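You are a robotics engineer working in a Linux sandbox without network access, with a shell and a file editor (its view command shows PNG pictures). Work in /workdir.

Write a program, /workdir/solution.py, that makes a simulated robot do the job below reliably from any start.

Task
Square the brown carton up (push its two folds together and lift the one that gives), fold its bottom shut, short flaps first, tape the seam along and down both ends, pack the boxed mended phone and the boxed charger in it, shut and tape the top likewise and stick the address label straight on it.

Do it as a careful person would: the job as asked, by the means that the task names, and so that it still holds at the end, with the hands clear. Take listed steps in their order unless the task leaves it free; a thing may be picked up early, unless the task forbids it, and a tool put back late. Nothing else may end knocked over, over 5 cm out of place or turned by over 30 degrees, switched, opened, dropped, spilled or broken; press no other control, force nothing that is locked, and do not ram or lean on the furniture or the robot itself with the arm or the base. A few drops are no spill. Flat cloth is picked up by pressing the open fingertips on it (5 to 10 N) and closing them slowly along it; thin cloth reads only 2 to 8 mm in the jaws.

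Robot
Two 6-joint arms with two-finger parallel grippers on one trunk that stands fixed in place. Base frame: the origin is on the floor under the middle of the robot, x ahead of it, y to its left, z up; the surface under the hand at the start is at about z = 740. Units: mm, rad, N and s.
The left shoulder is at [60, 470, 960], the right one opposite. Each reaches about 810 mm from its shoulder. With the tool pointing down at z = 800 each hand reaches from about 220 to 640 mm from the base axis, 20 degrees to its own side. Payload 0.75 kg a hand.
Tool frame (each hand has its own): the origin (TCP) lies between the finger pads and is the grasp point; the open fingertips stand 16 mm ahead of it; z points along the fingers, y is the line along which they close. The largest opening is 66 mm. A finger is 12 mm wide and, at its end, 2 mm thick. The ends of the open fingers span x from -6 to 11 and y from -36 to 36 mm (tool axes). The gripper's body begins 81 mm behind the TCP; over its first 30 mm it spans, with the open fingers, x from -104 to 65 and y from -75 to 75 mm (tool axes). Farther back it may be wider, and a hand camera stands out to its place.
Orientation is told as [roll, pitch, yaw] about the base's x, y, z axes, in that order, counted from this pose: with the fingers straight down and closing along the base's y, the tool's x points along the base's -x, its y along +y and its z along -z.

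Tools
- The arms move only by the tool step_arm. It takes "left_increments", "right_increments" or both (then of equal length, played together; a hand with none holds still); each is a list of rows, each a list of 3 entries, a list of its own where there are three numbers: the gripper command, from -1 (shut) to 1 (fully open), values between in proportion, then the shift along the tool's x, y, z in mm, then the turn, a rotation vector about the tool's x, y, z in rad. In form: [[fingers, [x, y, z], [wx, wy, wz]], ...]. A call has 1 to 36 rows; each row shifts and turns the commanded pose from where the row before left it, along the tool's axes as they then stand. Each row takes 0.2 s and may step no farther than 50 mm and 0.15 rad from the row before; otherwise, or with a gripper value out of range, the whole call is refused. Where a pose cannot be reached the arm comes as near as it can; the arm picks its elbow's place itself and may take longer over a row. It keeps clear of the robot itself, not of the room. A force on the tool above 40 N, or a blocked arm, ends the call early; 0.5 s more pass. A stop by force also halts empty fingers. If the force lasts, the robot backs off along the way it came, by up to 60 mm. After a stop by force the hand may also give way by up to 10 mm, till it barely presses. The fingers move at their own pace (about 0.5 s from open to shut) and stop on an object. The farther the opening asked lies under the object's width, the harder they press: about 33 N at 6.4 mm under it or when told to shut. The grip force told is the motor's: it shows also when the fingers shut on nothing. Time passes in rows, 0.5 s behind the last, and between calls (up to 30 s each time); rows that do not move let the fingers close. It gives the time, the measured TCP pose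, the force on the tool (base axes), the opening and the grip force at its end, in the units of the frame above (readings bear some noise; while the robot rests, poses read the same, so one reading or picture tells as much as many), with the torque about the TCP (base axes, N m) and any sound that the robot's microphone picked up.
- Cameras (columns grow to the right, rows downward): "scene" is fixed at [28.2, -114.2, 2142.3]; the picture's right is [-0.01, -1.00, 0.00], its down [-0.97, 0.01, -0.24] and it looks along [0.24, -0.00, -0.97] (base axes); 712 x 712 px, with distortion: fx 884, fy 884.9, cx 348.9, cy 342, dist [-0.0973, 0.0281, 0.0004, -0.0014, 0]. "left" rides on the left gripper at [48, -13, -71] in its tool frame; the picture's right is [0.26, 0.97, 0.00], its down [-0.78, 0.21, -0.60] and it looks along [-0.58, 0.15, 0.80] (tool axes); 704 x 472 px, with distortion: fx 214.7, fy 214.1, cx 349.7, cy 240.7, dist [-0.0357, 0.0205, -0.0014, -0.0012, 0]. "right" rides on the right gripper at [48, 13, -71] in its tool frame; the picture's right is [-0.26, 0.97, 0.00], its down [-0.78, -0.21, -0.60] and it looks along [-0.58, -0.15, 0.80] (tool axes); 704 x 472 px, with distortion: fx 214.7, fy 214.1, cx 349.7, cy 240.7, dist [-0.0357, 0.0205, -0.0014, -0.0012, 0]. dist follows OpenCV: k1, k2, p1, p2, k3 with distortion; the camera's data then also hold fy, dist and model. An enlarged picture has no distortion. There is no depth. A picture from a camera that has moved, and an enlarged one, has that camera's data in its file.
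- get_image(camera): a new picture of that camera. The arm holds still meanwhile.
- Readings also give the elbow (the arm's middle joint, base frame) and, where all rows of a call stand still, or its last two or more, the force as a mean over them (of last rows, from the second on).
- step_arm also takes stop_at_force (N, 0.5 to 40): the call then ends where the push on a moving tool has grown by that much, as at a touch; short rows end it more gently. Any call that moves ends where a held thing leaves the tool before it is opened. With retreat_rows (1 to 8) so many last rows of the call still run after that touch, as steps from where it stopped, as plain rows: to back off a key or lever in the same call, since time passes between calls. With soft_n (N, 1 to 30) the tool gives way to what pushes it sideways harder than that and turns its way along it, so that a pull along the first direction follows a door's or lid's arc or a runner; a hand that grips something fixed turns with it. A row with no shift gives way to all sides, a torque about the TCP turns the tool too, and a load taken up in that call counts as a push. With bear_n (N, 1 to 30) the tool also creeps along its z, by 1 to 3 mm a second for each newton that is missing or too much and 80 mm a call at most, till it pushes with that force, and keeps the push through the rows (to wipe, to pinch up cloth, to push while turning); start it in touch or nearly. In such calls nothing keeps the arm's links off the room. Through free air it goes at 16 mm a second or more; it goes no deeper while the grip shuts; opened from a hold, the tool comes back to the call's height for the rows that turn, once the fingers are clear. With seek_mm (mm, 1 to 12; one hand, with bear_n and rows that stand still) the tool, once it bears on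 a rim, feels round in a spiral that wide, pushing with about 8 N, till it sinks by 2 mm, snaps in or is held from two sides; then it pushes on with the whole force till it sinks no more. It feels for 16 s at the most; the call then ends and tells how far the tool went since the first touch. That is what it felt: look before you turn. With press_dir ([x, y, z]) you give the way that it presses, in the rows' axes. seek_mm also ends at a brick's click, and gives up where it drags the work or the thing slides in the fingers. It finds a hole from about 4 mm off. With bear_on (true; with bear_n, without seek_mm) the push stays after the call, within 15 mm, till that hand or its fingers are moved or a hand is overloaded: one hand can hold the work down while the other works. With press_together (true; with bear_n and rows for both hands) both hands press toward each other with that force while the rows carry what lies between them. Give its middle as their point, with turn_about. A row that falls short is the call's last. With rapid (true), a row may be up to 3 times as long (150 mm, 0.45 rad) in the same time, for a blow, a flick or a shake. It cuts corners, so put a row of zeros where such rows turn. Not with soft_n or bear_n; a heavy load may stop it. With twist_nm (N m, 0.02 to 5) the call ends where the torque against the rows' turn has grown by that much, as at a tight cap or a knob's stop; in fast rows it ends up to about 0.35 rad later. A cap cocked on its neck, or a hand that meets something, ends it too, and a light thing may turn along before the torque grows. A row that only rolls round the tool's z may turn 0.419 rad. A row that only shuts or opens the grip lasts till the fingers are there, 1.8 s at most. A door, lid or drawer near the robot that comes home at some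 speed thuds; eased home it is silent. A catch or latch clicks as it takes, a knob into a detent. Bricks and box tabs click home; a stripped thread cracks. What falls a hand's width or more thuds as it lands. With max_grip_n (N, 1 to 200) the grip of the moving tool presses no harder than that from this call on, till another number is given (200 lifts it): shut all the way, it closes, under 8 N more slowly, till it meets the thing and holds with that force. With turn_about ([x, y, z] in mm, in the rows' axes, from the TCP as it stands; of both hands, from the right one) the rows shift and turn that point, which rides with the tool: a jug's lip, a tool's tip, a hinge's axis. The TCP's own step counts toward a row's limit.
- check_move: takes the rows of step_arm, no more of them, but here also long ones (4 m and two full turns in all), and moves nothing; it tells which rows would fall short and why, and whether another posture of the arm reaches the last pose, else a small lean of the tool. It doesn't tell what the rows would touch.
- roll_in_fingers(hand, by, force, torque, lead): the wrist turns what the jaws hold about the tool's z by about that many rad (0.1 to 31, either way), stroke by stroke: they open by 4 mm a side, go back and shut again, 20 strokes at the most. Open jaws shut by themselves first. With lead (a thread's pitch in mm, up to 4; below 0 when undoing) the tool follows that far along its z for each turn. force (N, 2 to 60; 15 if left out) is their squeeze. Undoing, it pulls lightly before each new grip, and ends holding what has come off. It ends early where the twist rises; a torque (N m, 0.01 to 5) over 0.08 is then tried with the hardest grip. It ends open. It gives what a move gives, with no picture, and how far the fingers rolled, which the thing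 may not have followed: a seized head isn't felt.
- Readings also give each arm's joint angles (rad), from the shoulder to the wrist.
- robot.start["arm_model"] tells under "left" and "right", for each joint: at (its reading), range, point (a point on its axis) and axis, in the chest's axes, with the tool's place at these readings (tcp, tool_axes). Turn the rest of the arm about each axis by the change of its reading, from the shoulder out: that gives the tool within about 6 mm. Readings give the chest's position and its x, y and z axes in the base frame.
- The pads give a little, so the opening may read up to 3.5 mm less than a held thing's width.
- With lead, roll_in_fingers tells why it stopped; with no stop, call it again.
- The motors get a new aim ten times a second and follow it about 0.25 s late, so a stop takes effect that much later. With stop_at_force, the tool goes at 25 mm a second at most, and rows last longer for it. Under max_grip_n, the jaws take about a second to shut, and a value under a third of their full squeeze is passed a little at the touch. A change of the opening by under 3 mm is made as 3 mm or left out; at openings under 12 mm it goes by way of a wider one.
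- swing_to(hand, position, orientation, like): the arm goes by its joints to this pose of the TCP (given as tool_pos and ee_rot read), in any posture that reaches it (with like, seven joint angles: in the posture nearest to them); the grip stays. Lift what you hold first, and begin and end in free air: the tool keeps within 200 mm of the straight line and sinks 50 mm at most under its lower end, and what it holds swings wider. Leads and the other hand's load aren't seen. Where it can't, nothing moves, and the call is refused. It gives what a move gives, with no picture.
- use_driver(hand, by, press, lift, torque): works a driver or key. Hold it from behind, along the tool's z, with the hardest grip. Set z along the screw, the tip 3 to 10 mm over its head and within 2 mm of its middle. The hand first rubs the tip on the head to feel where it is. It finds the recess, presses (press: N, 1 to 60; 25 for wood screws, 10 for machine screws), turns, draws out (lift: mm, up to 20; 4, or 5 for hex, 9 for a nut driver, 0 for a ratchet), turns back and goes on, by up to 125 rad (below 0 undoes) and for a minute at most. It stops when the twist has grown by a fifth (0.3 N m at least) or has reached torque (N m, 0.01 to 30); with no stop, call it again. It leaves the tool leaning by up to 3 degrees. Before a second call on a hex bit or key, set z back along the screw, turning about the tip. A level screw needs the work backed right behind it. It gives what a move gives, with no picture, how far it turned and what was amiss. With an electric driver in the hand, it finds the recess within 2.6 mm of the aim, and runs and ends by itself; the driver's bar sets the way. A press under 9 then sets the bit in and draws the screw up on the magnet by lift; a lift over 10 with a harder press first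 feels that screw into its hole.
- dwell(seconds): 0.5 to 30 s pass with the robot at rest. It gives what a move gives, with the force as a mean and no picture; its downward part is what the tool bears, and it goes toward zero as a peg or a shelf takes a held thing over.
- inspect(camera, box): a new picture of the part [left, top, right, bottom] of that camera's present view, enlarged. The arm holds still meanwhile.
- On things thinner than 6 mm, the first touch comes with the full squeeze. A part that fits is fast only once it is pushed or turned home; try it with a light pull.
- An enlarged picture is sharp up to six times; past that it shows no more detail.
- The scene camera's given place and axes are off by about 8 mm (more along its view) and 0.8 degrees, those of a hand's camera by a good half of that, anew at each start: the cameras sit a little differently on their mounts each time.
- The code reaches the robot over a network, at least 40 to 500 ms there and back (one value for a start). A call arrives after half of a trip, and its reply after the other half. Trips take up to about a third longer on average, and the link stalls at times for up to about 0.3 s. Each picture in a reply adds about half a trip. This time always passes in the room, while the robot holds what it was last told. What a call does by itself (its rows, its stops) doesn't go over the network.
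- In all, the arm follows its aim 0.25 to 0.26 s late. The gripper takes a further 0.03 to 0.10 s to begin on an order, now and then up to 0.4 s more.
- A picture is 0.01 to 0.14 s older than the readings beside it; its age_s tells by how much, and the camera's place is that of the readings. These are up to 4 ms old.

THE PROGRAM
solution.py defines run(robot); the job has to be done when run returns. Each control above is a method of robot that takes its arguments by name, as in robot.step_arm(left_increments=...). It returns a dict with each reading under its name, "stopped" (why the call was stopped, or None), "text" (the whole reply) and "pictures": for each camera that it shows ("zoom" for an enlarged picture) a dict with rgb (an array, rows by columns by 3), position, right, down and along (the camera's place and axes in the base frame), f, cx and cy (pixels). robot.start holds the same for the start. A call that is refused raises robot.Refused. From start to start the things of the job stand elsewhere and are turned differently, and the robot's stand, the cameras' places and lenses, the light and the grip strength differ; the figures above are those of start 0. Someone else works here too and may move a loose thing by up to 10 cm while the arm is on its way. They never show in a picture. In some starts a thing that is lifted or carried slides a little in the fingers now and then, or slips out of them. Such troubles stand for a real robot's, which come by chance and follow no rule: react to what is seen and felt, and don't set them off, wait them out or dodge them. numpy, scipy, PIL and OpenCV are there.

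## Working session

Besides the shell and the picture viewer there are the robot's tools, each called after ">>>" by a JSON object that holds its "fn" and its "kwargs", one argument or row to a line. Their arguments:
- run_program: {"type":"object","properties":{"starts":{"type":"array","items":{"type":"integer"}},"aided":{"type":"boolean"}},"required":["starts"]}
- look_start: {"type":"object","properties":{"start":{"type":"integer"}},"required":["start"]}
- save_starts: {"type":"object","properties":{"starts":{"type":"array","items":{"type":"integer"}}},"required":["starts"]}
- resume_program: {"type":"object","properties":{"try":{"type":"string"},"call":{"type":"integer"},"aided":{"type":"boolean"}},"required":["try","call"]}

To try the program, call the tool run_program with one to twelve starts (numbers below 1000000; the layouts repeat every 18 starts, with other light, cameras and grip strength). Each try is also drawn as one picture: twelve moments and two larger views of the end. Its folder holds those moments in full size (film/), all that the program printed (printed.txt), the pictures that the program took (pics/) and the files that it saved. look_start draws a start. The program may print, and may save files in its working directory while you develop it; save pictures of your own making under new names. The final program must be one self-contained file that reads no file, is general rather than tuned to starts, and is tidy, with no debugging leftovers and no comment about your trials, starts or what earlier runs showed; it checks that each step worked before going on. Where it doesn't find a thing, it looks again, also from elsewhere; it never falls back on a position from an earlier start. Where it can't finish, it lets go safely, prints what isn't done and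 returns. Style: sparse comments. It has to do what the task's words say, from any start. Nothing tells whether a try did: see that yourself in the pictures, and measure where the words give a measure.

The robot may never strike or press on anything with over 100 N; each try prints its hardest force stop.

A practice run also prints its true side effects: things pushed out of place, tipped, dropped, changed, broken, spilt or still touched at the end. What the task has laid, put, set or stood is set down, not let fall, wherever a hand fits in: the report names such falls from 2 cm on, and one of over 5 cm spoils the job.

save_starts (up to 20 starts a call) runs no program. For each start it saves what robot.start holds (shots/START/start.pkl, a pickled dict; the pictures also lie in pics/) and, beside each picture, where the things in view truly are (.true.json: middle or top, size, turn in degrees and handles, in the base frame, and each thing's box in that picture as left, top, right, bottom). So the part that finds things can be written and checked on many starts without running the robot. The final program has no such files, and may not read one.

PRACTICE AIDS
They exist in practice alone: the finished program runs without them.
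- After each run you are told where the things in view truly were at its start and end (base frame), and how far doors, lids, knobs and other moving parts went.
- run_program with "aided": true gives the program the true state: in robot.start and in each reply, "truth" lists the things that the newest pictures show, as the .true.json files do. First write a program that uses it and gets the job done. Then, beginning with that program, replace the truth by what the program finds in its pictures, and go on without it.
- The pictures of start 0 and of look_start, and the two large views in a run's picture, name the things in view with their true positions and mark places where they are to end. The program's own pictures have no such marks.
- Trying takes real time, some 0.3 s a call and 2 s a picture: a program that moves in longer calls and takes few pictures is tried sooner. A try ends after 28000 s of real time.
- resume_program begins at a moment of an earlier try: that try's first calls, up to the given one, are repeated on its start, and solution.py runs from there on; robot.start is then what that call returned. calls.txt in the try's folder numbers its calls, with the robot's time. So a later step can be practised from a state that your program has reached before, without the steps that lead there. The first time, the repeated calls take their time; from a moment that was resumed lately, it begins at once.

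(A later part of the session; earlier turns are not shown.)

```bash
cd /workdir; cat src/a_base.py
```

```text
"""Erect, tape, pack and label the brown carton. Units: mm, N, degrees (joints: rad)."""
from collections import namedtuple
from itertools import product

import cv2
import numpy as np
from scipy.spatial.transform import Rotation


class Failed(Exception):
    """A step did not work."""


class Stopped(Failed):
    """The robot ended a move early."""


# ---------------------------------------------------------------- geometry

X, Y, Z = np.eye(3)
ZERO = np.zeros(3)
TABLE = 740.0
TIP = 16.0

Pose = namedtuple('Pose', 'p R grip push', defaults=(None, ZERO))
Box = namedtuple('Box', 'centre R half')


def vec(*a):
    return np.array(a, float)


def norm(v):
    return np.linalg.norm(v, axis=-1)


def unit(v):
    return v / norm(v)[..., None]


def cos_sin(deg):
    return np.cos(np.radians(deg)), np.sin(np.radians(deg))


def heading(deg):
    return vec(*cos_sin(deg), 0)


def azimuth(v):
    return np.degrees(np.arctan2(v[1], v[0]))


def wrap(a, period=360):
    return (a + period / 2) % period - period / 2


def across(v):
    return vec(-v[1], v[0], 0)


def from_rotvec(w):
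    return cv2.Rodrigues(np.array(w, float))[0]


def rotvec(R):
    return Rotation.from_matrix(R).as_rotvec()


def turn(axis, deg):
    return from_rotvec(axis * np.radians(deg))


def lean(towards, deg):
    c, s = cos_sin(deg)
    return towards * s - Z * c


def hand(along, closing, mount):
    """Tool axes from the fingers' direction, their closing line and the side of the mount."""
    z = unit(along)
    y = unit(closing - z * (closing @ z))
    x = vec(y[1] * z[2] - y[2] * z[1], y[2] * z[0] - y[0] * z[2], y[0] * z[1] - y[1] * z[0])
    sign = 1 if x @ mount < 0 else -1
    return np.array([x * sign, y * sign, z]).T


def tip(point, R, grip=None, push=ZERO):
    return Pose(point - R[:, 2] * TIP, R, grip, push)


def moved(pose, shift):
    return Pose(pose.p + shift, pose.R, pose.grip)


def flat_box(x, y, az, length, width, top):
    return Box(vec(x, y, (TABLE + top) / 2), turn(Z, az), vec(length, width, top - TABLE) / 2)


def gaps_to(boxes, balls):
    """Least distance of balls (..., n, 4) to each box."""
    out = []
    for box in boxes:
        d = np.abs((balls[..., :3] - box.centre) @ box.R) - box.half
        out.append((norm(np.maximum(d, 0)) + np.minimum(d.max(-1), 0) - balls[..., 3]).min(-1))
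    return np.stack(out, -1)


# -------------------------------------------------------------- kinematics

SIDES = ('left', 'right')
SHOULDER = {'left': vec(60, 470, 960), 'right': vec(60, -470, 960)}
JOINTS = [0, 1, 3, 4, 5, 6]
JOINT_SIGN = {'left': vec(-1, 1, 1, -1, 1, -1), 'right': np.ones(6)}
LOW = vec(-3.054, -1.815, 0.36, -3.054, -1.832, -3.054)
HIGH = vec(3.054, 1.221, 3.106, 3.054, 2.199, 3.054)
UPPER_ARM, FOREARM, HAND = vec(59.55, 0, 300), 300.0, 199.8
DOWN = np.diag([-1.0, 1, -1])


def spin(axis, angle):
    i, j = (axis + 1) % 3, (axis + 2) % 3
    R = np.zeros(np.shape(angle) + (3, 3))
    R[..., axis, axis] = 1
    R[..., i, i] = R[..., j, j] = np.cos(angle)
    R[..., j, i] = np.sin(angle)
    R[..., i, j] = -R[..., j, i]
    return R


def chain(side, q):
    """Tool place and axes, elbow, wrist and joint axes."""
    frames = [spin(2, q[..., 0])]
    for k, axis in enumerate((1, 1, 2, 1, 2), 1):
        frames.append(frames[-1] @ spin(axis, q[..., k]))
    elbow = SHOULDER[side] + frames[1] @ UPPER_ARM
    wrist = elbow + frames[2][..., 2] * FOREARM
    axes = [R[..., k] for R, k in zip(frames, (2, 1, 1, 2, 1, 2))]
    return wrist + axes[5] * HAND, frames[5], elbow, wrist, axes


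def forward(side, q):
    return chain(side, q)[:2]


def inverse(side, p, R):
    """Joint angles for both wrist postures; out of reach, the elbow is stretched."""
    w = p - R[..., 2] * HAND - SHOULDER[side]
    upper, offset = norm(UPPER_ARM), np.arctan2(UPPER_ARM[0], UPPER_ARM[2])
    bend = np.arccos(np.clip((norm(w) ** 2 - upper ** 2 - FOREARM ** 2) / (2 * upper * FOREARM), -1, 1))
    q0 = np.arctan2(w[..., 1], w[..., 0])
    q1 = (np.arctan2(norm(w[..., :2]), w[..., 2]) - offset
          - np.arctan2(FOREARM * np.sin(bend), upper + FOREARM * np.cos(bend)))
    M = np.swapaxes(spin(2, q0) @ spin(1, q1 + bend + offset), -1, -2) @ R
    q = np.stack([q0, q1, bend + offset, np.arctan2(M[..., 1, 2], M[..., 0, 2]),
                  np.arccos(np.clip(M[..., 2, 2], -1, 1)), np.arctan2(M[..., 2, 1], -M[..., 2, 0])], -1)
    return np.array([q, wrap(q * vec(1, 1, 1, 1, -1, 1) + vec(0, 0, 0, 1, 0, 1) * np.pi, 2 * np.pi)])


def nearest(postures, near):
    postures = near + wrap(postures - near, 2 * np.pi)
    return postures[np.abs(postures - near).sum(1).argmin()]


def joint_margin(q):
    return np.minimum(np.minimum(q - LOW, HIGH - q).min(-1), np.abs(q[..., 4]) + 0.1)


def joint_torques(side, q, weight=0.0, push=ZERO, point=ZERO):
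    """Torques from the links' own weight, and from a load and a push at a point of the tool."""
    p, R, elbow, wrist, axes = chain(side, q)
    axes = np.array(axes)
    pivots = np.array([SHOULDER[side]] * 2 + [elbow] + [wrist] * 3)

    def torque(place, force):
        return (np.cross(place - pivots, force) * axes).sum(1) / 1000

    links = ((7.85, (SHOULDER[side] + elbow) / 2, 2), (8.83, (elbow + wrist) / 2, 3), (8.83, wrist + R[:, 2] * 90, 6))
    own = sum(torque(place, -Z * n) * (np.arange(6) < carriers) for n, place, carriers in links)
    return own, torque(p + R @ point * 0.38, -Z * weight) + torque(p + R @ point, -push)


def sag(side, q, *load):
    """Where the soft joints come to rest off their aim, after falling and after rising."""
    own, extra = joint_torques(side, q, *load)
    return (vec(36, 154, 50, 60, 70, 50) + own * vec(0, 35, 28, 120, 65, 0) + extra * vec(40, 75, 50, 90, 100, 100)) / 1e4, \
        (-vec(34, 85, 133, 40, 50, 50) + own * vec(0, 15, 30, 110, 60, 0) + extra * vec(40, 20, 30, 120, 100, 100)) / 1e4


def hand_balls(gap):
    fingers = [(0, s * (gap / 2 + y), z, r) for s in (-1, 1)
               for y, z, r in ((1, 10, 7), (5, -5, 12), (9, -25, 19), (13, -50, 27))]
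    rail = [(0, y, -88, 24) for y in (-58, -30, 0, 30, 58)]
    rest = [(42, 0, -84, 30), (-87, 0, -116, 38), (-45, 0, -120, 32)] + [(0, 0, z, 42) for z in (-125, -160, -200)]
    return np.array(fingers + rail + rest, float)


class Arm:
    """One arm: its calibration, its readings and what it was last told."""

    def __init__(self, side):
        self.side = side
        self.offsets, self.shift = np.zeros(6), ZERO
        self.rising = np.full(6, 0.5)
        self.empty()

    def empty(self):
        self.weight, self.point, self.load = 0.0, Z * TIP, None

    def read(self, reply):
        def value(name):
            return np.array(reply[f'{self.side}_{name}'], float)

        self.told = value('tool_pos'), Rotation.from_euler('xyz', value('ee_rot')).as_matrix() @ DOWN
        self.q = nearest(inverse(self.side, *self.told), value('joint angles')[JOINTS] * JOINT_SIGN[self.side])
        self.p, self.R = self.forward(self.q)
        self.force, self.torque, self.gap = value('contact_force'), value('ft_torque'), float(value('finger_gap'))

    def forward(self, q):
        p, R = forward(self.side, q + self.offsets)
        return p + self.shift, R

    def inverse(self, pose, near):
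        return nearest(inverse(self.side, pose.p - self.shift, pose.R) - self.offsets, near)

    def along(self, way):
        """Joint angles along a way, for both wrist postures."""
        q = inverse(self.side, np.array([w.p for w in way]) - self.shift, np.array([w.R for w in way]))
        return np.unwrap(q - self.offsets, axis=1)

    def balls(self, q, grip=None, load=None):
        p, R, elbow, wrist, _ = chain(self.side, q + self.offsets)
        own = hand_balls(33 * ((self.aim.grip if grip is None else grip) + 1))
        if load is not None:
            own = np.vstack([hand_balls(45), load])
        t = np.linspace(0, 0.86, 7)[:, None]
        elbow, wrist = elbow[..., None, :], wrist[..., None, :]
        centres = np.concatenate([own[:, :3] @ np.swapaxes(R, -1, -2) + p[..., None, :], elbow + (wrist - elbow) * t,
                                  elbow + (SHOULDER[self.side] - elbow) * t[1:5]], -2) + self.shift
        radii = np.r_[own[:, 3], [38] * 7, [45] * 4]
        return np.concatenate([centres, np.broadcast_to(radii[:, None], centres.shape[:-1] + (1,))], -1)

    def lag(self):
        """How far the working point is from where it was sent."""
        return self.p + self.R @ self.point - self.aim.p - self.aim.R @ self.point


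# ------------------------------------------------------------------ motion

PARK = {'left': vec(0.55, -0.8, 2.0, 0, 1.5, 0), 'right': vec(-0.55, -0.8, 2.0, 0, 1.5, 0)}
LEVER = vec(550, 500, 400, 150, 220, 110)
FIXED = {'platform': Box(vec(-200, 0, 783), np.eye(3), vec(377, 700, 50)),
         'table': Box(vec(500, 0, TABLE - 100), np.eye(3), vec(900, 1500, 100))}


class Rig:
    """Moves the arms, making up for the give in their joints and keeping them off known things."""

    def __init__(self, robot):
        self.robot = robot
        self.arm = {side: Arm(side) for side in SIDES}
        self.boxes = dict(FIXED)
        self.heard = ''
        self.read(robot.start)
        for arm in self.arm.values():
            arm.command, arm.aim, arm.q_aim = arm.told, Pose(arm.p, arm.R, 1.0), arm.q

    def read(self, reply):
        if 'left_tool_pos' in reply:
            for arm in self.arm.values():
                arm.read(reply)
        self.heard += f" {reply.get('heard') or ''}"
        return reply

    def call(self, name, **arguments):
        try:
            return self.read(getattr(self.robot, name)(**arguments))
        except self.robot.Refused as refusal:
            raise Failed(f'{name} was refused: {refusal}')

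    def dwell(self, seconds):
        self.call('dwell', seconds=seconds)

    def fingers(self, side, grip, force=200):
        arm = self.arm[side]
        arm.aim = arm.aim._replace(grip=grip)
        self.call('step_arm', max_grip_n=force, **{side + '_increments': [[grip, [0, 0, 0], [0, 0, 0]]]})
        return arm.gap

    def swing(self, side, q):
        arm = self.arm[side]
        p, R = forward(side, q)
        like = np.zeros(7)
        like[JOINTS] = q * JOINT_SIGN[side]
        reply = self.call('swing_to', hand=side, position=p.tolist(), like=like.tolist(),
                          orientation=Rotation.from_matrix(R @ DOWN).as_euler('xyz').tolist())
        arm.rising = np.clip(0.5 + (q - arm.q_aim) / 0.002, 0, 1)
        arm.command, arm.aim, arm.q_aim = (p, R), Pose(*arm.forward(q), arm.aim.grip), q
        self.check(reply, [side])

    def check(self, reply, sides):
        if reply['stopped']:
            for side in sides:
                arm = self.arm[side]
                arm.command, arm.aim, arm.q_aim = None, Pose(arm.p, arm.R, arm.aim.grip), arm.q
            raise Stopped(reply['stopped'])

    def rows(self, side, path):
        """For each pose of a path: the row to send, and the arm's state after it."""
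        arm = self.arm[side]
        q, rising, (p, R) = arm.q_aim, arm.rising, arm.command
        out = []
        for pose in path:
            before, q = q, arm.inverse(pose, q)
            if (q < LOW - vec(0, 0, 0.1, 0, 0, 0)).any() or (q > HIGH).any() or np.abs(q - before).max() > 0.4:
                raise Failed(f'the {side} arm cannot reach {pose.p.round()}')
            rising = np.clip(rising + (q - before) / 0.002, 0, 1)
            after_fall, after_rise = sag(side, q, arm.weight, pose.push, arm.point)
            p_next, R_next = forward(side, q - after_fall - (after_rise - after_fall) * rising)
            shift, twist = R.T @ (p_next - p), rotvec(R.T @ R_next)
            shift, twist = shift * 49.9 / max(49.9, norm(shift)), twist * 0.1499 / max(0.1499, norm(twist))
            p, R = p + R @ shift, R @ from_rotvec(twist)
            out.append(([float(pose.grip), shift.tolist(), twist.tolist()], ((p, R), pose, q, rising)))
        return out

    def play(self, paths, **options):
        for side in paths:
            if self.arm[side].command is None:
                self.swing(side, self.arm[side].q)
        rows = {side: self.rows(side, path) for side, path in paths.items()}
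        size = 4 if any(self.arm[side].weight > 3 for side in paths) else 36
        for i in range(0, min(map(len, rows.values())), size):
            parts = {side: rows[side][i:i + size] for side in rows}
            reply = self.call('step_arm', **{side + '_increments': [row for row, _ in part]
                                             for side, part in parts.items()}, **options)
            self.check(reply, paths)
            for side, part in parts.items():
                arm = self.arm[side]
                arm.command, arm.aim, arm.q_aim, arm.rising = part[-1][1]

    def follow(self, ways, step=30, twist=0.11, **options):
        """Straight moves through each hand's poses; the hands keep in time with each other."""
        paths = {side: [self.arm[side].aim] for side in ways}
        joints = {side: self.arm[side].q_aim for side in ways}
        for goals in zip(*ways.values()):
            legs = {side: (paths[side][-1], goal) for side, goal in zip(ways, goals)}
            count = max(max(norm(b.p - a.p) / step, norm(rotvec(a.R.T @ b.R)) / twist, norm(b.push - a.push) / 4, 1)
                        for a, b in legs.values())
            for _ in range(4):
                parts = {side: between(a, b, int(np.ceil(count))) for side, (a, b) in legs.items()}
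                angles = {side: [joints[side]] for side in ways}
                for side, part in parts.items():
                    for pose in part:
                        angles[side].append(self.arm[side].inverse(pose, angles[side][-1]))
                jump = max(np.abs(np.diff(q, axis=0)).max() for q in angles.values())
                if jump < 0.2:
                    break
                count = np.ceil(count) * min(jump / 0.17, 2)
            for side in ways:
                paths[side] += parts[side]
                joints[side] = angles[side][-1]
        self.play({side: path[1:] for side, path in paths.items()}, **options)

    def go(self, side, *way, **options):
        self.follow({side: way}, **options)

    def both(self, *pairs, **options):
        self.follow(dict(zip(SIDES, zip(*pairs))), **options)

    def glide(self, goals):
        """Moves in a straight line of the joint angles."""
        for count in range(2, 200):
            t = np.linspace(0, 1, count + 1)[:, None]
            lines = {side: self.arm[side].q_aim * (1 - t) + q * t for side, q in goals.items()}
            poses = {side: self.arm[side].forward(q) for side, q in lines.items()}
            if (all(np.abs(q[1] - q[0]).max() < 0.14 for q in lines.values()) and
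                    all(norm(np.diff(p, axis=0)).max() < 38 and norm(rotvec(R[1:] @ R[:-1].transpose(0, 2, 1))).max() < 0.12
                        for p, R in poses.values())):
                break
        self.play({side: [Pose(p, R, self.arm[side].aim.grip) for p, R in zip(*poses[side])][1:] for side in goals})

    def clearance(self, side):
        arm, other = self.arm[side], self.arm[SIDES[side == 'left']]
        obstacle = other.balls(other.q_aim, load=other.load)

        def gaps(q):
            balls = arm.balls(q, load=arm.load)
            apart = norm(balls[..., None, :3] - obstacle[:, :3]) - balls[..., None, 3] - obstacle[:, 3]
            return np.concatenate([gaps_to(self.boxes.values(), balls), apart.min((-1, -2))[..., None]], -1)
        return gaps

    def route(self, side, goal, margin):
        """Joint angles to pass on a free way to the goal, or None."""
        arm, gaps = self.arm[side], self.clearance(side)
        start = arm.q_aim
        ends = [(q, gaps(q) - 3) for q in (start, goal)]

        def free(a, b):
            q = np.linspace(a, b, int(norm((b - a) * LEVER) / 14) + 2)
            need = np.min([gap + margin / 200 * norm((q - end) * LEVER)[:, None] for end, gap in ends], 0)
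            need = np.minimum(need, margin)
            return all((gaps(q[k::4]) >= need[k::4]).all() for k in range(min(4, len(q))))

        if free(start, goal):
            return [goal]
        random = np.random.default_rng(0)
        trees, found = ([[start]], [[goal]]), []
        for i in range(900):
            k = i % 2
            branch = trees[k][random.integers(len(trees[k]))]
            if random.random() < 0.5:
                p, R = arm.forward(branch[-1])
                p = p + random.normal(0, 50, 3) + Z * random.uniform(0, 130) - R[:, 2] * random.uniform(0, 90)
                q = arm.inverse(Pose(p, R), branch[-1])
            else:
                q = branch[-1] + ((goal, start)[k] - branch[-1]) * random.random() + random.normal(0, 130, 6) / LEVER
            if joint_margin(q) < 0.05 or abs(q[4]) < 0.3 or not free(branch[-1], q):
                continue
            trees[k].append(branch + [q])
            other = min(trees[1 - k], key=lambda b: norm((b[-1] - q) * LEVER))
            if free(q, other[-1]):
                found.append((branch + [q] + other[::-1])[::1 - 2 * k])
            if len(found) > 2 or found and i > 200:
                break
        if not found:
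            return None
        way, out = min(found, key=lambda w: norm(np.diff(w, axis=0) * LEVER).sum()), []
        while len(way) > 1:
            way = way[next(k for k in range(len(way) - 1, 0, -1) if k == 1 or free(way[0], way[k])):]
            out.append(way[0])
        return out

    def travel(self, side, goal):
        arm = self.arm[side]
        if arm.command is not None and np.abs(goal - arm.q_aim).max() < 1e-3:
            return
        way = self.route(side, goal, 30) or self.route(side, goal, 15) or self.route(side, goal, 4)
        if not way:
            raise Failed(f'no free way for the {side} arm')
        for q in way:
            a = arm.q_aim
            if a[4] * q[4] < 0:  # rows cannot take the wrist through its stretched pose
                before, after = np.clip(sorted((vec(-0.25, 0.25) - a[4]) / (q[4] - a[4])), 0, 1)
                if before > 0:
                    self.glide({side: a + (q - a) * before})
                self.swing(side, a + (q - a) * after)
            self.glide({side: q})
        self.swing(side, goal)

    def enter(self, side, way):
        """Goes to a way's first pose, in a posture from which all of the way is in reach."""
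        arm = self.arm[side]
        q = max(arm.along(way), key=lambda q: min(joint_margin(q).min(), 0.25) - 0.01 * np.abs(q[0] - arm.q_aim).sum())
        if joint_margin(q).min() < -0.05:
            raise Failed(f'the {side} arm cannot reach')
        if way[0].grip is not None and way[0].grip != arm.aim.grip and arm.load is None:
            self.fingers(side, way[0].grip)
        self.travel(side, q[0])

    def enter_both(self, pairs):
        for side, way in zip(SIDES, zip(*pairs)):
            self.enter(side, way)

    def park(self, *sides):
        for side in sides or SIDES:
            self.travel(side, PARK[side])


def between(a, b, count):
    twist = rotvec(a.R.T @ b.R)
    return [Pose(a.p + (b.p - a.p) * t, a.R @ from_rotvec(twist * t), a.grip if b.grip is None else b.grip,
                 a.push + (b.push - a.push) * t) for t in np.arange(1, count + 1) / count]
```

```bash
cd /workdir; cat src/b_cal.py; cat src/c_things.py
```

```text
# ------------------------------------------------------------- calibration

VIEWS = {'left': [[-.6, .52, .73, -.05, 1.94, .54], [-.23, .25, 1.87, -1.16, 1.13, 1.99],
                  [.4, -.04, 2.39, -.9, 1.2, 1.75], [.05, .24, 1.79, -.88, 1.35, -.54],
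                  [-.53, .14, 2.01, -1.44, .83, -1.12], [-.61, -.03, 1.85, -.93, .36, .96],
                  [-1.38, -.25, 2.2, 1.13, .75, -1.13], [-1.3, -.07, 2.11, .88, 1.01, -2.26]],
         'right': [[1.59, -.3, 2.25, -1.17, 1.43, 1.36], [1.32, -.03, 2.39, -1.59, .45, 1.5],
                   [.73, .36, 1.11, -.44, 1.96, 2.03], [.42, .47, 1.03, .87, 1.6, .73],
                   [.02, .27, 1.85, .93, 1.29, -1.7], [-.54, .08, 2.33, 1.12, 1.63, .23],
                   [.6, .07, 2.16, 1.46, .52, .83], [-.37, -.72, 2.38, 1.05, 1.07, .39]]}
# Planes on which pictures are laid flat for matching: corner, step to the right, step down, size.
SHEETS = [(vec(780, 650, 785), vec(0, -1.1, 0), vec(-1.1, 0, 0), (1300, 600)),
          (vec(790, 150, 1060), vec(0, -1.1, 0), vec(-0.45, 0, -1), (720, 340))]
# Unknowns: camera shift, camera turn and, for an arm, joint offsets and shift of its base.
UNKNOWNS = {'left': slice(0, 15), 'right': slice(15, 30), 'scene': slice(30, 36)}
SPREAD = np.r_[np.tile([3, 3, 7] + [.006] * 3 + [.02, .01, .01, .05, .03, .03, 4, 4, 1.5], 2), [8] * 3, [.012] * 3]


class View:
    """A picture with its camera; q holds the joint angles for a hand's camera."""

    def __init__(self, picture, camera, q=None):
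        self.rgb, self.camera, self.q = picture['rgb'], camera, q
        u, _, vt = np.linalg.svd(np.c_[picture['right'], picture['down'], picture['along']])
        self.told = self.c, self.R = vec(*picture['position']), u @ vt
        self.f = vec(picture['f'], picture.get('fy', picture['f']))
        self.middle = vec(picture['cx'], picture['cy']) - 0.5
        self.dist = vec(*picture.get('dist', [0] * 5))
        self.size = vec(*self.rgb.shape[1::-1])

    def corrected(self, unknowns):
        (c, R), x = self.told, unknowns[UNKNOWNS[self.camera]]
        if self.q is None:
            return c + x[:3], R @ from_rotvec(x[3:6])
        (p0, R0), (p1, R1) = forward(self.camera, self.q), forward(self.camera, self.q + x[6:12])
        return p1 + x[12:] + R1 @ (R0.T @ (c - p0) + x[:3]), R1 @ R0.T @ R @ from_rotvec(x[3:6])

    def project(self, points):
        d = (points - self.c) @ self.R
        x, y = np.moveaxis(np.clip(d[..., :2] / np.maximum(d[..., 2:], 1e-3), -3, 3), -1, 0)
        k1, k2, p1, p2, k3 = self.dist
        r = x * x + y * y
        return np.stack([x * k + 2 * p1 * x * y + p2 * (r + 2 * x * x),
                         y * k + p1 * (r + 2 * y * y) + 2 * p2 * x * y], -1) * self.f + self.middle

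    def inside(self, pixels, border=0):
        return ((pixels > border) & (pixels < self.size - 1 - border)).all(-1)

    def sheet(self, corner, right, down, size):
        """The picture laid onto a plane, and where that plane is in view."""
        i, j = np.meshgrid(np.arange(size[0]), np.arange(size[1]))
        pixels = self.project(corner + i[..., None] * right + j[..., None] * down).astype(np.float32)
        return cv2.remap(self.rgb, pixels, None, cv2.INTER_CUBIC, borderMode=cv2.BORDER_REPLICATE), self.inside(pixels)


def features(view, sheet):
    """Rays (camera axes) to the picture's corners and blobs, and what they look like."""
    image, seen = view.sheet(*sheet)
    image = cv2.cvtColor(image, cv2.COLOR_RGB2GRAY)
    sift = cv2.SIFT_create(1200, contrastThreshold=0.02)
    found = sift.detect(image, cv2.erode(seen.astype(np.uint8), np.ones((9, 9))))
    found = {(round(k.pt[0]), round(k.pt[1])): k for k in found if k.size < 14}
    if len(found) < 5:
        return None
    found, looks = sift.compute(image, [cv2.KeyPoint(*k.pt, k.size, 0, k.response, k.octave) for k in found.values()])
    xy = np.array([k.pt for k in found]) - 0.25
    rays = (sheet[0] + xy[:, :1] * sheet[1] + xy[:, 1:] * sheet[2] - view.c) @ view.R
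    return unit(rays), np.sqrt(looks / np.maximum(looks.sum(1, keepdims=True), 1))


def meet(c1, d1, c2, d2):
    """How far two rays miss each other, how far along each that is, and the sine between them."""
    n = np.cross(d1, d2)
    nn = np.maximum((n * n).sum(-1), 1e-9)
    b = c2 - c1
    return (b * n).sum(-1) / np.sqrt(nn), (np.cross(b, d2) * n).sum(-1) / nn, (np.cross(b, d1) * n).sum(-1) / nn, np.sqrt(nn)


def matches(views):
    """Rows of: two views, and the ray in each to one and the same feature."""
    out = []
    for sheet in SHEETS:
        found = [features(view, sheet) for view in views]
        for i, j in product(range(len(views)), repeat=2):
            if j >= i or not found[i] or not found[j] or views[i].camera == views[j].camera == 'scene':
                continue
            likeness = found[i][1] @ found[j][1].T
            best = likeness.argmax(1)
            second, first = np.sqrt(np.maximum(2 - 2 * np.sort(likeness, 1)[:, -2:], 0)).T
            rays = found[i][0], found[j][0][best]
            miss, t1, t2, sine = meet(views[i].c, rays[0] @ views[i].R.T, views[j].c, rays[1] @ views[j].R.T)
            height = views[i].c[2] + t1 * (rays[0] @ views[i].R[2])
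            good = np.flatnonzero((first < 0.8 * second) & (first < 0.5) & (likeness.argmax(0)[best] == np.arange(len(best)))
                                  & (abs(miss) < 70) & (t1 > 90) & (t2 > 90) & (abs(height - 875) < 275) & (sine > 0.15))
            if len(good) >= 4:
                out += [(i, j, *rays[0][k], *rays[1][k]) for k in good[np.argsort(first[good])][:60]]
    return np.array(out).reshape(-1, 8)


def calibrate(views):
    """The errors of joints and cameras that make the views agree, and how many matches bear them out."""
    pairs = matches(views)
    first, second = pairs[:, :2].T.astype(int)
    focal = vec(*[min(view.f[0], 2000) for view in views])

    def misses(x):
        c, R = map(np.array, zip(*[view.corrected(x) for view in views]))
        miss, t1, t2, _ = meet(c[first], np.einsum('nij,nj->ni', R[first], pairs[:, 2:5]),
                               c[second], np.einsum('nij,nj->ni', R[second], pairs[:, 5:]))
        return miss, np.sqrt((t1 / focal[first]) ** 2 + (t2 / focal[second]) ** 2 + 1)

    x = np.zeros(len(SPREAD))
    for scale in (12, 6, 3, 1.5, 1, 0.6, 0.4, 0.4, 0.4):
        miss, noise = misses(x)
        weight = 1 / (1 + (miss / noise / scale) ** 2) / noise / max(scale, 1)
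        J = np.array([(misses(x + dx)[0] - miss) * weight / 0.01 for dx in np.diag(SPREAD * 0.01)]).T
        x = x - SPREAD * np.linalg.solve(J.T @ J + np.eye(len(x)), J.T @ (miss * weight) + x / SPREAD)
    miss, noise = misses(x)
    return x, (abs(miss) < noise).sum()


class Eyes:
    """Takes pictures, with the cameras' places put right."""

    def __init__(self, rig):
        self.rig = rig
        self.errors = np.zeros(len(SPREAD))
        self.whole = View(rig.robot.start['pictures']['scene'], 'scene')

    def view(self, picture, camera):
        view = View(picture, camera, self.rig.arm[camera].q if camera in SIDES else None)
        view.c, view.R = view.corrected(self.errors)
        return view

    def picture(self, camera):
        return self.view(self.rig.call('get_image', camera=camera)['pictures'][camera], camera)

    def zoom(self, centre, half, whole=None):
        """An enlarged part of the scene camera's view, or of the given one."""
        whole = whole or self.whole
        reach = min(half * whole.f[0] / norm(centre - whole.c), whole.size.min() / 2 - 1)
        middle = np.clip(whole.project(centre), reach, whole.size - reach)
        box = [int(k) for k in np.r_[middle - reach, middle + reach]]
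        return self.view(self.rig.call('inspect', camera=whole.camera, box=box)['pictures']['zoom'], whole.camera)

    def calibrate(self):
        rig = self.rig
        rig.glide(PARK)
        views = [self.zoom(vec(480, 80, 780), 330), self.zoom(vec(520, -340, 780), 330)]
        for goals in zip(*VIEWS.values()):
            rig.glide({side: vec(*q) for side, q in zip(SIDES, goals)})
            views += [self.picture(side) for side in SIDES]
        rig.glide(PARK)
        self.errors, support = calibrate(views)
        if support < 300:
            raise Failed('the cameras could not be calibrated')
        for side, arm in rig.arm.items():
            arm.offsets, arm.shift = np.split(self.errors[UNKNOWNS[side]][6:], [6])
            rig.swing(side, PARK[side])
        for view in views + [self.whole]:
            view.c, view.R = view.corrected(self.errors)
        return views


# ------------------------------------------------------------------ things

CARD, FLAP, SHORT_FLAP = 3.6, 75.5, 73.0
HALF_LONG, HALF_WIDE, HALF_HIGH = 110.0, 75.0, 50.5
RIM_UPRIGHT = TABLE + 2 * HALF_HIGH + 1.5
RIM_ON_FLAPS = TABLE + 2 * HALF_HIGH + FLAP
FLOOR = TABLE + 8
ITEMS = {'charger': vec(85, 50, 30), 'phone': vec(140, 45, 50)}
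LABEL, LABEL_HEIGHT = vec(114, 76), 75.0

# The gun's axes: from the handle's end towards the head, towards the roll, and off the side plate.
ROLLER, ROLL, GRASP, GUN_MIDDLE = vec(295, -33.5, 0), vec(189, 27, 0), vec(112, 0, 0), vec(153.5, 17, 0)
GUN_HALF, GUN_WEIGHT = vec(153.5, 62.5, 29), 4.3

Frame = namedtuple('Frame', 'p R')
SQUARE_HOLD = Frame(-DOWN @ GRASP, DOWN)


class Placed:
    """A carton's place on the table: u runs along its long walls, v across them."""

    @property
    def u(self):
        return heading(self.az)

    @property
    def v(self):
        return heading(self.az + 90)

    def at(self, along, aside=0, up=0):
        return vec(self.x, self.y, self.level + up) + self.u * along + self.v * aside

    def off(self, other):
        return max(np.hypot(self.x - other.x, self.y - other.y), 2 * abs(wrap(self.az - other.az, 180)))


class Lying(Placed, namedtuple('Lying', 'x y az angle')):
    """On the long wall whose middle is at x, y; the walls' angle is 2 when flat and 90 when square."""
    level = TABLE

    def fold(self, angle):
        c, s = cos_sin(angle)
        return self.at(HALF_LONG + 2 * HALF_WIDE * c, 0, 2 * HALF_WIDE * s)

    def hull(self):
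        c, s = np.multiply(cos_sin(self.angle), HALF_WIDE)
        return Box(self.at(c, 0, s + 2), turn(Z, self.az), vec(HALF_LONG + abs(c) + CARD * s / HALF_WIDE, HALF_HIGH + FLAP, s + CARD))


class Standing(Placed, namedtuple('Standing', 'x y az level shorts longs skew', defaults=((0, 0), (0, 0), 0))):
    """On end, with the rim at level; the upper flaps' angles (-u, +u and -v, +v) are 0 upright and 90 shut."""

    def hull(self):
        top = self.level + max(CARD, FLAP * cos_sin(min(self.shorts + self.longs, key=abs))[0] + 2)
        splay = max(0, -FLAP * cos_sin(min(self.longs))[1])
        return flat_box(self.x, self.y, self.az, 2 * (HALF_LONG + CARD), 2 * (HALF_WIDE + CARD + splay), top)


def gun_box(gun):
    return Box(gun.p + gun.R @ GUN_MIDDLE, gun.R, GUN_HALF)


def gun_balls(held=SQUARE_HOLD):
    roll = [(*ROLL + heading(a) * 36 + Z * z, 21) for a in range(0, 360, 45) for z in (-13, 13)]
    head = [(s, t, z, 18) for s, t in ((262, -8), (293, -30)) for z in (-14, 14)]
    balls = np.array([(s, 0, 0, 16) for s in (10, 35, 60, 85)] + roll + head, float)
    return np.c_[held.p + balls[:, :3] @ held.R.T, balls[:, 3]]


def feeder_box(label):
    return flat_box(*(label.p + label.R[:, 0] * 26)[:2], azimuth(label.R[:, 0]), 118, 120, TABLE + LABEL_HEIGHT)


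def outline(box, spacing=30):
    """Points along a box's edges, as balls without a radius."""
    points = []
    for k in range(3):
        t = np.linspace(-1, 1, int(2 * box.half[k] / spacing) + 2)
        points += [np.roll(np.c_[t, np.full((len(t), 2), corner)], k, 1) for corner in product((-1, 1), repeat=2)]
    points = box.centre + np.vstack(points) * box.half @ box.R.T
    return np.c_[points, np.zeros(len(points))]


# -------------------------------------------------------------- hand poses

def drag_pose(flat, height=0, force=0):
    return tip(flat.at(110, 0, 11 + height), hand(-Z, flat.u, flat.v), 1.0, -Z * force)


def fold_poses(flat, angle, squeeze, left_lean, right_lean, mount):
    """The left fingertip on the table behind one fold, a right finger's pad against the other."""
    u = flat.u
    R = hand(lean(-u, right_lean), u, flat.v)
    pad = flat.fold(angle) + Z * 5 - u * (0.6 * squeeze - 2)
    return (tip(flat.at(0.4 * squeeze - HALF_LONG - 2), hand(lean(u, left_lean), u, flat.v * mount), -1.0),
            tip(pad + R[:, 1] * 33, R, 1.0))


# Walls' angle, how much closer than the folds the hands are sent, and the hands' leans.
RAISING = [(7, 28, 28, 12), (14, 28, 28, 14), (22, 24, 28, 16), (30, 20, 28, 16), (40, 14, 28, 16),
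           (50, 10, 30, 16), (60, 7, 33, 14), (70, 6, 38, 12), (80, 5, 42, 10), (88, 5, 45, 8)]


def top_pose(flat, angle, press, tilt=12):
    """One right fingertip on the upper long wall."""
    R = hand(lean(flat.u, tilt), flat.u, flat.v)
    return tip(flat.fold(angle) - flat.u * 67 + Z * (2 * CARD - press) - R[:, 1] * 33, R, 1.0)


def clamp_poses(middle, axis, half, gap, back, closing, tilt):
    """Both hands' fingertips against two opposite walls; the left hand pushes along the axis."""
    c, s = cos_sin(tilt)
    return tuple(tip(middle - d * (half + CARD + gap + 6 * abs(s)), hand(d * c - back[0] * s, closing, back[1]), 0.3)
                 for d in (axis, -axis))


def carried(start, goal, t, height):
    x, y = (1 - t) * start[:2] + t * vec(goal.x, goal.y)
    return vec(x, y, height)


def stand_pose(tube, goal, angle, height, t=0.0, gap=-6):
    """The tube, clamped by its end walls and tipped so that its bottom comes up: hand poses and its hull."""
    R = turn(Z, tube.az + t * (goal.az - tube.az)) @ turn(X, -angle)
    middle = carried(tube.at(HALF_WIDE * cos_sin(tube.angle)[0]), goal, t, TABLE + height)
    back = R @ unit(Z - Y)
    return (clamp_poses(middle + R @ vec(0, -15, 25), R[:, 0], HALF_LONG, gap, (back, back), R @ (Y + Z), 10),
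            Box(middle, R, vec(HALF_LONG + CARD, HALF_HIGH + FLAP, HALF_WIDE + CARD)))


STANDING_UP = [(0, 78.6, 0), (0, 100, 0), (15, 135, 0.1), (30, 155, 0.3), (45, 165, 0.5), (60, 165, 0.7), (75, 160, 0.9),
               (90, 140, 1), (90, 126, 1)]


def flip_pose(carton, goal, angle, height, t=0.0, gap=-6):
    """The carton, clamped by its long walls and rolled over: hand poses and its hull."""
    R = turn(Z, carton.az + t * (goal.az - carton.az)) @ turn(Y, -angle)
    middle, up = carried(carton.at(0), goal, t, TABLE + height), R[:, 2]
    return (clamp_poses(middle - up * 5, -R[:, 1], HALF_WIDE, gap, (up, -up), R[:, 0], 12 - 24 * angle / 180),
            Box(middle - up * 36, R, vec(HALF_LONG + CARD, HALF_WIDE + CARD, 90)))


FLIPPING = [(0, 126, 0), (0, 150, 0), (0, 195, 0), (15, 200, 0.1), (30, 200, 0.2), (45, 200, 0.3), (90, 190, 0.6),
            (135, 165, 0.9), (160, 125, 1), (180, 69, 1), (180, 54, 1)]


def shift_poses(carton, gap=-6, height=0):
    return clamp_poses(carton.at(0, 0, height - 20), -carton.v, HALF_WIDE, gap, (Z, -Z), carton.u, 22)


def short_poses(carton, angle, radius=40, off=0):
    c, s = cos_sin(angle)
    tilt = np.interp(angle, [0, 90, 120, 150, 170], [32, 18, 12, 2, 0])
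    return tuple(tip(carton.at(0, 20, -CARD) + out * HALF_LONG + (Z * c - out * s) * radius + (out * c + Z * s) * (4 + off),
                     hand(lean(-out, tilt) + carton.v * 0.18, carton.u, carton.v), -1.0) for out in (-carton.u, carton.u))


def long_poses(carton, angle, radius=46, off=0):
    c, s = cos_sin(angle)
    return tuple(tip(carton.at(0) + out * HALF_WIDE + (Z * c - out * s) * radius + (out * c + Z * s) * (5 + off),
                     hand(lean(-out, 42), carton.v, carton.u), -1.0) for out in (carton.v, -carton.v))


def splay_poses(carton, aside, up, tilt):
    return tuple(tip(carton.at(0, 0, up) + out * aside, hand(lean(-out, tilt), carton.u, out), 0.3)
                 for out in (carton.v, -carton.v))


SPLAYING = [(60, 120, 25), (44, 90, 25), (44, 52, 25), (62, 52, 22), (89, 53, 12), (107, 45, 8), (118, 35, 8),
            (107, 45, 8), (89, 53, 12), (75, 110, 15), (110, 140, 15)]


def swivel_pose(carton, goal, flap, mount, t, height=0, grip=-1.0, along=0):
    """A long flap (0: -v, 1: +v) pinched to drag the carton round to the goal: hand pose and its hull."""
    x, y, az = (1 - t) * vec(*carton[:3]) + t * vec(*goal[:3])
    now = carton._replace(x=x, y=y, az=az)
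    out = now.v * (2 * flap - 1)
    c, s = cos_sin(carton.longs[flap])
    up = Z * c - out * s
    point = now.at(along) + out * (HALF_WIDE + CARD / 2) + up * (50 + height)
    return tip(point, hand(-up, out, across(out) * mount), grip), now.hull()


def item_pose(centre, forward_, half, grip=None):
    """From above across the item's width, leaning a little along its length."""
    return tip(centre + forward_ * 10 + Z * (half[2] - 16), hand(lean(forward_, 12), across(forward_), forward_), grip)


def hold_pose(carton, height=0, force=0, aside=False):
    """Two left fingertips on the long flaps: astride the seam, or beside it to let the roller by."""
    d = heading(carton.az + (-85 if aside else -42))
    point = carton.at(-20, 54, 7 + height) if aside else carton.at(-45, 0, 7 + height)
    return tip(point, hand(lean(d, 45), across(d), Z), 1.0, -(Z + carton.u * 0.15 * aside) * force)


def gun_pose(roller, axes, held, grip=None, push=ZERO):
    R = axes @ held.R.T
    return Pose(roller - R @ (held.p + held.R @ ROLLER), R, grip, push)


def lift_way(gun, held=SQUARE_HOLD):
    """Rolls the gun up on its head, since it would swing in the fingers if it were lifted flat."""
    way = []
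    for roll, pitch, yaw, *shift in [(0, 0, 0), (0, 6, 0), (15, 14, 0), (30, 20, -4), (45, 24, -8), (55, 26, -12), (62, 28, -16),
                                     (65, 30, -20, -20, 10, 35), (80, 50, -25, -70, 60, 100), (90, 75, -25, -110, 130, 170)]:
        axes = gun.R @ turn(Z, yaw) @ turn(Y, pitch) @ turn(X, roll)
        low = 29 * abs(axes[2, 2]) + 12 * norm(axes[2, :2])
        way.append(gun_pose(vec(*(gun.p + gun.R @ ROLLER)[:2], TABLE + low) + vec(*shift or ZERO), axes, held))
    return way


def roller_pose(carton, held, along, up, tilt, push=ZERO):
    """The roller on the seam's line, with the gun hanging in the seam's plane."""
    s = lean(carton.u, tilt)
    return gun_pose(carton.at(along, 0, up), np.c_[s, np.cross(-carton.v, s), -carton.v], held, -1.0, push)


TAPING = [(138, -25, 0), (138, -58, 0), (124, -58, 0), (124, 24, 0), (30, 16, 3), (-50, 16, 16), (-108, 17, 22), (-122, 17, 45),
          (-131, 3, 66), (-133, -18, 64), (-125, -54, 54), (-125, -55, 38), (-145, -50, 40), (-150, 30, 40), (-100, 80, 20)]


def label_pose(centre, long_axis, skew, depth, height, pitch, grip=None):
    """The fingers one above the other at the label's free end, and turned by skew against it."""
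    d = turn(Z, skew) @ long_axis
    c, s = cos_sin(pitch)
    return tip(centre - long_axis * (LABEL[0] / 2 - 15) + d * (depth - 15) + Z * height, hand(d * c - Z * s, Z, across(d)), grip)


def dab_pose(carton, along, aside, height, force=0):
    return tip(carton.at(along, aside, 8 + height), hand(lean(carton.v, 25), carton.u, Z), -0.2, -Z * force)
```

```bash
cd /workdir; cat src/d_plan.py; cat dev/load.py dev/layouts.py dev/survey.py
```

```text
# ---------------------------------------------------------------- planning

Layout = namedtuple('Layout', 'flat items gun label boxes front free')
Spots = namedtuple('Spots', 'flat stood bottom taped flipped pack top')
SPLAYED, SHUT, LABEL_ASIDE, LABEL_SKEWS = (-20, -20), (90, 90), 30, (0, -10, -20)
PREFERRED = Spots(Lying(365, -120, -90, 2), Standing(380, -110, -90, RIM_ON_FLAPS), Standing(375, -150, 0, RIM_ON_FLAPS),
                  Standing(375, -150, 0, RIM_ON_FLAPS, SHUT, SHUT), Standing(380, -110, 0, RIM_UPRIGHT),
                  Standing(340, 0, -90, RIM_UPRIGHT, longs=SPLAYED), Standing(385, -150, 0, RIM_UPRIGHT))


def shortfall(value, wanted, unit_):
    return (np.maximum(wanted - value, 0) / unit_) ** 2


class Planner:
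    """Chooses where on the table each stage is done, so that the hands reach it and keep off things."""

    def __init__(self, rig, layout):
        self.arm, self.layout = rig.arm, layout
        self.boxes = dict(layout.boxes, platform=FIXED['platform'], gun=gun_box(layout.gun))
        self.swept = []

    def way(self, side, way, load=None, skip=(), more=(), room=20):
        """The cost of a hand's way: little room in the joints, or little room to things."""
        arm = self.arm[side]
        q = max(arm.along(way), key=lambda q: joint_margin(q).min())
        balls = arm.balls(q, way[0].grip, load).reshape(-1, 4)
        self.swept.append(balls)
        boxes = [box for name, box in self.boxes.items() if name not in skip] + list(more)
        return shortfall(joint_margin(q).min(), 0.25, 0.08) + shortfall(gaps_to(boxes, balls), room, 8).sum()

    def ways(self, pairs):
        return sum(self.way(side, way) for side, way in zip(SIDES, zip(*pairs)))

    def bodies(self, hulls):
        balls = np.vstack([outline(hull) for hull in hulls])
        self.swept.append(balls)
        return shortfall(gaps_to(self.boxes.values(), balls), 20, 6).sum()

    def rests(self, carton, overhang):
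        near = outline(carton.hull(), 999)[:, 0].min()
        return self.bodies([carton.hull()]) + shortfall(near, self.layout.front - overhang, 8)

    def mount(self, cost):
        """The cheaper of the two ways to turn the hand about its fingers, and its cost."""
        mark = len(self.swept)
        best = min((1, -1), key=lambda mount: cost(mount) - 0.2 * mount)
        del self.swept[mark:]
        return best, cost(best)

    def fold_mount(self, flat):
        return self.mount(lambda mount: self.ways([fold_poses(flat, *k, mount) for k in [(2, -20, 28, 12)] + RAISING[3::3]]))

    def swivel_mount(self, side, carton, goal, flap):
        return self.mount(lambda mount: self.way(side, [swivel_pose(carton, goal, flap, mount, t, 60 * (t in (0, 1)))[0]
                                                        for t in np.linspace(0, 1, 5)]))

    def label_skew(self, carton):
        label, place = self.layout.label, carton.at(0, LABEL_ASIDE, CARD)
        costs = [self.way('left', [label_pose(label.p, label.R[:, 0], skew, *k, 0) for k in ((-30, 50, 30), (15, 0, 15))], skip=['feeder'])
                 + self.way('left', [label_pose(place, carton.u, skew, *k, 24, -0.6) for k in ((15, 70), (15, 5), (-30, 30))])
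                 + abs(skew) / 40 for skew in LABEL_SKEWS]
        return LABEL_SKEWS[np.argmin(costs)], min(costs)

    def squaring(self, flat):
        start = self.layout.flat
        slide = [Lying(*(1 - t) * vec(*start) + t * vec(*flat)) for t in (0.5, 1)]
        return (self.fold_mount(flat)[1] + self.rests(flat, 35) + self.bodies([k.hull() for k in slide]) / 4
                + self.way('right', [drag_pose(flat, 60), top_pose(flat, 90, 0), top_pose(flat, 131, 8)]))

    def standing(self, flat, stood):
        tube = flat._replace(angle=90)
        keys = [(0, 78.6, 0, 35)] + STANDING_UP[::2] + [(90, 126, 1, 40)]
        poses, hulls = zip(*[stand_pose(tube, stood, *k) for k in keys])
        return self.ways(poses) + self.bodies(hulls)

    def shorts(self, carton):
        return self.ways([short_poses(carton, *k) for k in ((0, 60, 35), (90,), (170,))]) + self.rests(carton, 10)

    def swivel(self, side, carton, goal, flap):
        hulls = [swivel_pose(carton, goal, flap, 1, t)[1] for t in np.linspace(0, 1, 7)[1:-1]]
        near = min(outline(hull, 999)[:, 0].min() for hull in hulls)
        return self.swivel_mount(side, carton, goal, flap)[1] + self.bodies(hulls) + shortfall(near, self.layout.front - 25, 8)

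    def sealing(self, carton):
        way = [roller_pose(carton, SQUARE_HOLD, *k) for k in TAPING]
        stretch = max(norm((pose.p - SHOULDER['right'])[:2]) for pose in way)
        return (self.ways([long_poses(carton, *k) for k in ((-20, 55, 45), (90,))]) + self.rests(carton, 0)
                + self.way('left', [hold_pose(carton, 58), hold_pose(carton), hold_pose(carton, aside=True)])
                + self.way('right', way, gun_balls(), skip=['gun']) + shortfall(-stretch, -585, 12))

    def flipping(self, taped, flipped):
        keys = [(0, 126, 0, 18)] + FLIPPING[2::2] + [(180, 54, 1, 20)]
        poses, hulls = zip(*[flip_pose(taped, flipped, *k) for k in keys])
        return (self.ways(poses) + self.bodies(hulls) + self.rests(flipped._replace(longs=SPLAYED), 10)
                + self.ways([splay_poses(flipped, *k) for k in SPLAYING[:7:2]]))

    def packing(self, carton):
        way = [item_pose(carton.at(*k), carton.v, ITEMS['phone'] / 2, 1) for k in ((18, 0, 115), (38, 0, -70))]
        return (self.shorts(carton) + self.way('left', way, skip=ITEMS)
                + sum(self.grasp(name, self.boxes[name], carton.hull())[1] for name in ITEMS if name in self.boxes))

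    def labelling(self, carton):
        return self.sealing(carton) + self.label_skew(carton)[1] + self.way('right', [dab_pose(carton, a, LABEL_ASIDE, 40) for a in (-40, 40)])

    def stages(self):
        """Each stage's cost, with the spots that it depends on."""
        return [(self.squaring, 0), (self.standing, 0, 1), (self.shorts, 1), (lambda a, b: self.swivel('right', a, b, 0), 1, 2),
                (self.sealing, 2), (lambda a, b: a.off(b) / 20, 2, 3), (self.flipping, 3, 4),
                (lambda a, b: self.swivel('left', a._replace(longs=SPLAYED), b._replace(az=b.az + 180), 1), 4, 5),
                (self.packing, 5), (lambda a, b: self.swivel('left', a._replace(az=a.az + 180), b, 1), 5, 6), (self.labelling, 6)]

    def improve(self, spots, steps, span):
        spots, known = list(spots), {}

        def cost(k, spot):
            trial = spots[:k] + [spot] + spots[k + 1:]
            total = (spot.off(PREFERRED[k]) / 100) ** 2 + ((spot.az - PREFERRED[k].az) / 15) ** 2
            for i, (stage, *needs) in enumerate(self.stages()):
                if k in needs:
                    key = (i, *[trial[n] for n in needs])
                    if key not in known:
                        known[key] = stage(*key[1:])
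                    total += known[key]
            self.swept.clear()
            return total

        for step, k in product(steps, range(len(spots))):
            spot, offsets = spots[k], np.arange(-span, span + 1) * step
            spot = min([spot._replace(x=spot.x + dx, y=spot.y + dy) for dx in (0, step, -step) for dy in offsets], key=lambda s: cost(k, s))
            spots[k] = min([spot._replace(az=spot.az + d) for d in (0, 2.5, -2.5)], key=lambda s: cost(k, s))
        return Spots(*spots)

    def grasp(self, name, item, *obstacles):
        """The better way round to take an item, and its cost."""
        costs = [self.way('left', [item_pose(item.centre + Z * h, d, item.half, 1) for h in (80, 0)], skip=[name], more=obstacles, room=10)
                 + 0.5 * (1 - d @ heading(-20)) for d in (item.R[:, 0], -item.R[:, 0])]
        return item.R[:, 0] * (1 - 2 * np.argmin(costs)), min(costs)

    def parking(self, name, room, carton):
        """Where an item is out of the work's way; where it lies, if that will do."""
        item = self.layout.items[name]
        if gaps_to([item], room)[0] > 12 and self.grasp(name, item, carton.hull())[1] < 3:
            return item
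        best = np.inf, None
        places = [item._replace(centre=vec(x, y, item.centre[2]), R=turn(Z, az))
                  for x, y, az in product(range(210, 560, 15), range(60, 480, 15), (0, -30, -60, -90, 30, 60))]
        for place in sorted(places, key=lambda place: norm(place.centre - item.centre)):
            cost = norm(place.centre - item.centre) / 100
            if cost > best[0]:
                break
            rim = np.vstack([outline(place._replace(half=half), 15) for half in (place.half + 5, vec(25, 50, 5))])
            if self.layout.free(rim):
                cost += shortfall(gaps_to(self.boxes.values(), rim), 15, 6).sum()
                if cost < best[0]:
                    cost += shortfall(gaps_to([place], room)[0], 20, 12)
                if cost < best[0]:
                    best = min(best, (cost + self.grasp(name, place, carton.hull())[1], place), key=lambda k: k[0])
        if best[1] is None:
            raise Failed(f'no room to set the {name} aside')
        return best[1]

    def arrange(self):
        """The carton's spots, and the items' places meanwhile."""
        spots = self.improve(self.improve(PREFERRED, (40, 40), 4), (20, 20, 10), 1)
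        for stage, *needs in self.stages()[:9]:
            stage(*[spots[n] for n in needs])
        room = np.vstack(self.swept)
        room = room[room[:, 2] - room[:, 3] < TABLE + 80]
        for name in ('phone', 'charger'):
            self.boxes[name] = self.parking(name, room, spots.pack)
        spots = self.improve(spots, (10, 10, 10), 1)
        return spots, {name: self.boxes.pop(name) for name in ITEMS}
import glob,pickle,sys,time,os
for f in sorted(glob.glob('/workdir/src/*.py')): exec(compile(open(f).read(),f,'exec'))
np.set_printoptions(precision=1,suppress=True,linewidth=200)
def mkview(d): v=View.__new__(View);v.__dict__.update(d);return v
def survey(path):
    V,err,T=pickle.load(open(path,'rb'));return [mkview(d) for d in V],err,T
def save(ims,cols,name='m',k=1):
    ims=[cv2.cvtColor(i.astype(np.uint8),cv2.COLOR_GRAY2RGB) if i.ndim==2 else i.astype(np.uint8) for i in ims]
    h,w=max(i.shape[0] for i in ims),max(i.shape[1] for i in ims);o=np.zeros((h*-(-len(ims)//cols),w*cols,3),np.uint8)
    for i,im in enumerate(ims): o[i//cols*h:,i%cols*w:][:im.shape[0],:im.shape[1]]=im
    cv2.imwrite(f'/workdir/pics/{name}.png',cv2.resize(o,None,fx=k,fy=k,interpolation=cv2.INTER_AREA)[...,::-1])
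exec(open('/workdir/dev/load.py').read())
import json
def truth0(s):
    T={}
    for f in sorted(glob.glob(f'/workdir/shots/{s}/pics/*.true.json')):
        t=json.load(open(f))
        for x in (t if isinstance(t,list) else t.get('things',t)): T[x['name']]=x
    return T
LEAF={0:(647,-265,-84),1:(662,-332,-97),2:(640,-92,-89),3:(777,-137,-90),4:(673,-162,-90),5:(605,-293,-91),11:(697,-210,-90),12:(660,-280,-89),13:(580,-105,-90),15:(712,-155,-93)}
def leaflet_box(x,y,az):
    R=turn(Z,az)@turn(Y,36);return Box(vec(x,y,TABLE)+R[:,2]*164+R[:,0]*20,R,vec(24,212,166))
def layout(s):
    T=truth0(s);g=vec(*T['red tape gun']['centre']) if 'red tape gun' in T else vec(*T['grey caddy']['centre'])+vec(3,-911,5)
    c=T.get('brown carton',{'centre':[478,-113,742],'yaw':-112});Q=turn(Z,10)
    if 'leaflet' in T: t=T['leaflet'];x,y,_=vec(*t['centre'])-heading(t['yaw']+90)*96;lf=(x,y,t['yaw'])
    else: lf=LEAF[s]
    t=T['address label'];label=Frame(vec(*t['centre']),turn(Z,t['yaw']+90))
    items={k:Box(vec(*T[n]['centre']),turn(Z,T[n]['yaw']),ITEMS[k]/2) for k,n in (('charger','boxed charger'),('phone','boxed mended phone'))}
    caddy=flat_box(g[0]-3,g[1]+911,0,270,225,790);front=g[0]-190
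    return Layout(Lying(*c['centre'][:2],c['yaw'],2),items,Frame(g-Q@GUN_MIDDLE,Q),label,dict(feeder=feeder_box(label),leaflet=leaflet_box(lf[0],lf[1],lf[2]+90)),front,
        lambda pts:pts[:,0].min()>front-5 and gaps_to([caddy],pts)[0]>0)
class R0: arm={s:Arm(s) for s in SIDES}
for a in R0.arm.values(): a.aim=Pose(ZERO,DOWN,1.0)
if __name__=='__main__':
  for s in map(int,sys.argv[1:]) if sys.argv[1:] else range(18):
    L=layout(s);P=Planner(R0,L);t=time.time();S,items=P.arrange();P.boxes.update(items)
    o=f'{s:2d} g{(L.gun.p+L.gun.R@GUN_MIDDLE)[:2].astype(int)} '+' '.join(f'{k.x:.0f},{k.y:.0f},{k.az:.0f}' for k in S)+' |'+' '.join(f'{st(*[S[n] for n in nd]):.0f}' for st,*nd in P.stages())
    for k in items:
        if items[k] is not L.items[k]: o+=f' {k[0]}{items[k].centre[:2].astype(int)}{azimuth(items[k].R[:,0]):.0f}'
    print(o,f'{time.time()-t:.0f}s')

import pickle,time
def run(robot):
    T={}
    class R2(Rig):
        def read(s,r):
            for t in r.get('truth',[]): T[t['name']]=t
            return Rig.read(s,r)
    rig=R2(robot);eyes=Eyes(rig);t0=time.process_time()
    global calibrate
    c0=calibrate
    def c1(v):
        x,n=c0(v);print('support',n,'cpu',round(time.process_time()-t0));return x,n
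    calibrate=c1
    views=eyes.calibrate();views.append(eyes.picture('scene'))
    for k,h in (('brown carton',250),('red tape gun',200),('address label',110),('boxed mended phone',110),('boxed charger',110)):
        if k in T: views.append(eyes.zoom(vec(*T[k]['centre'])-Y*75*(k=='brown carton'),h))
        else: print('missing',k)
    pickle.dump(([v.__dict__ for v in views],eyes.errors,T),open('survey.pkl','wb'))
```

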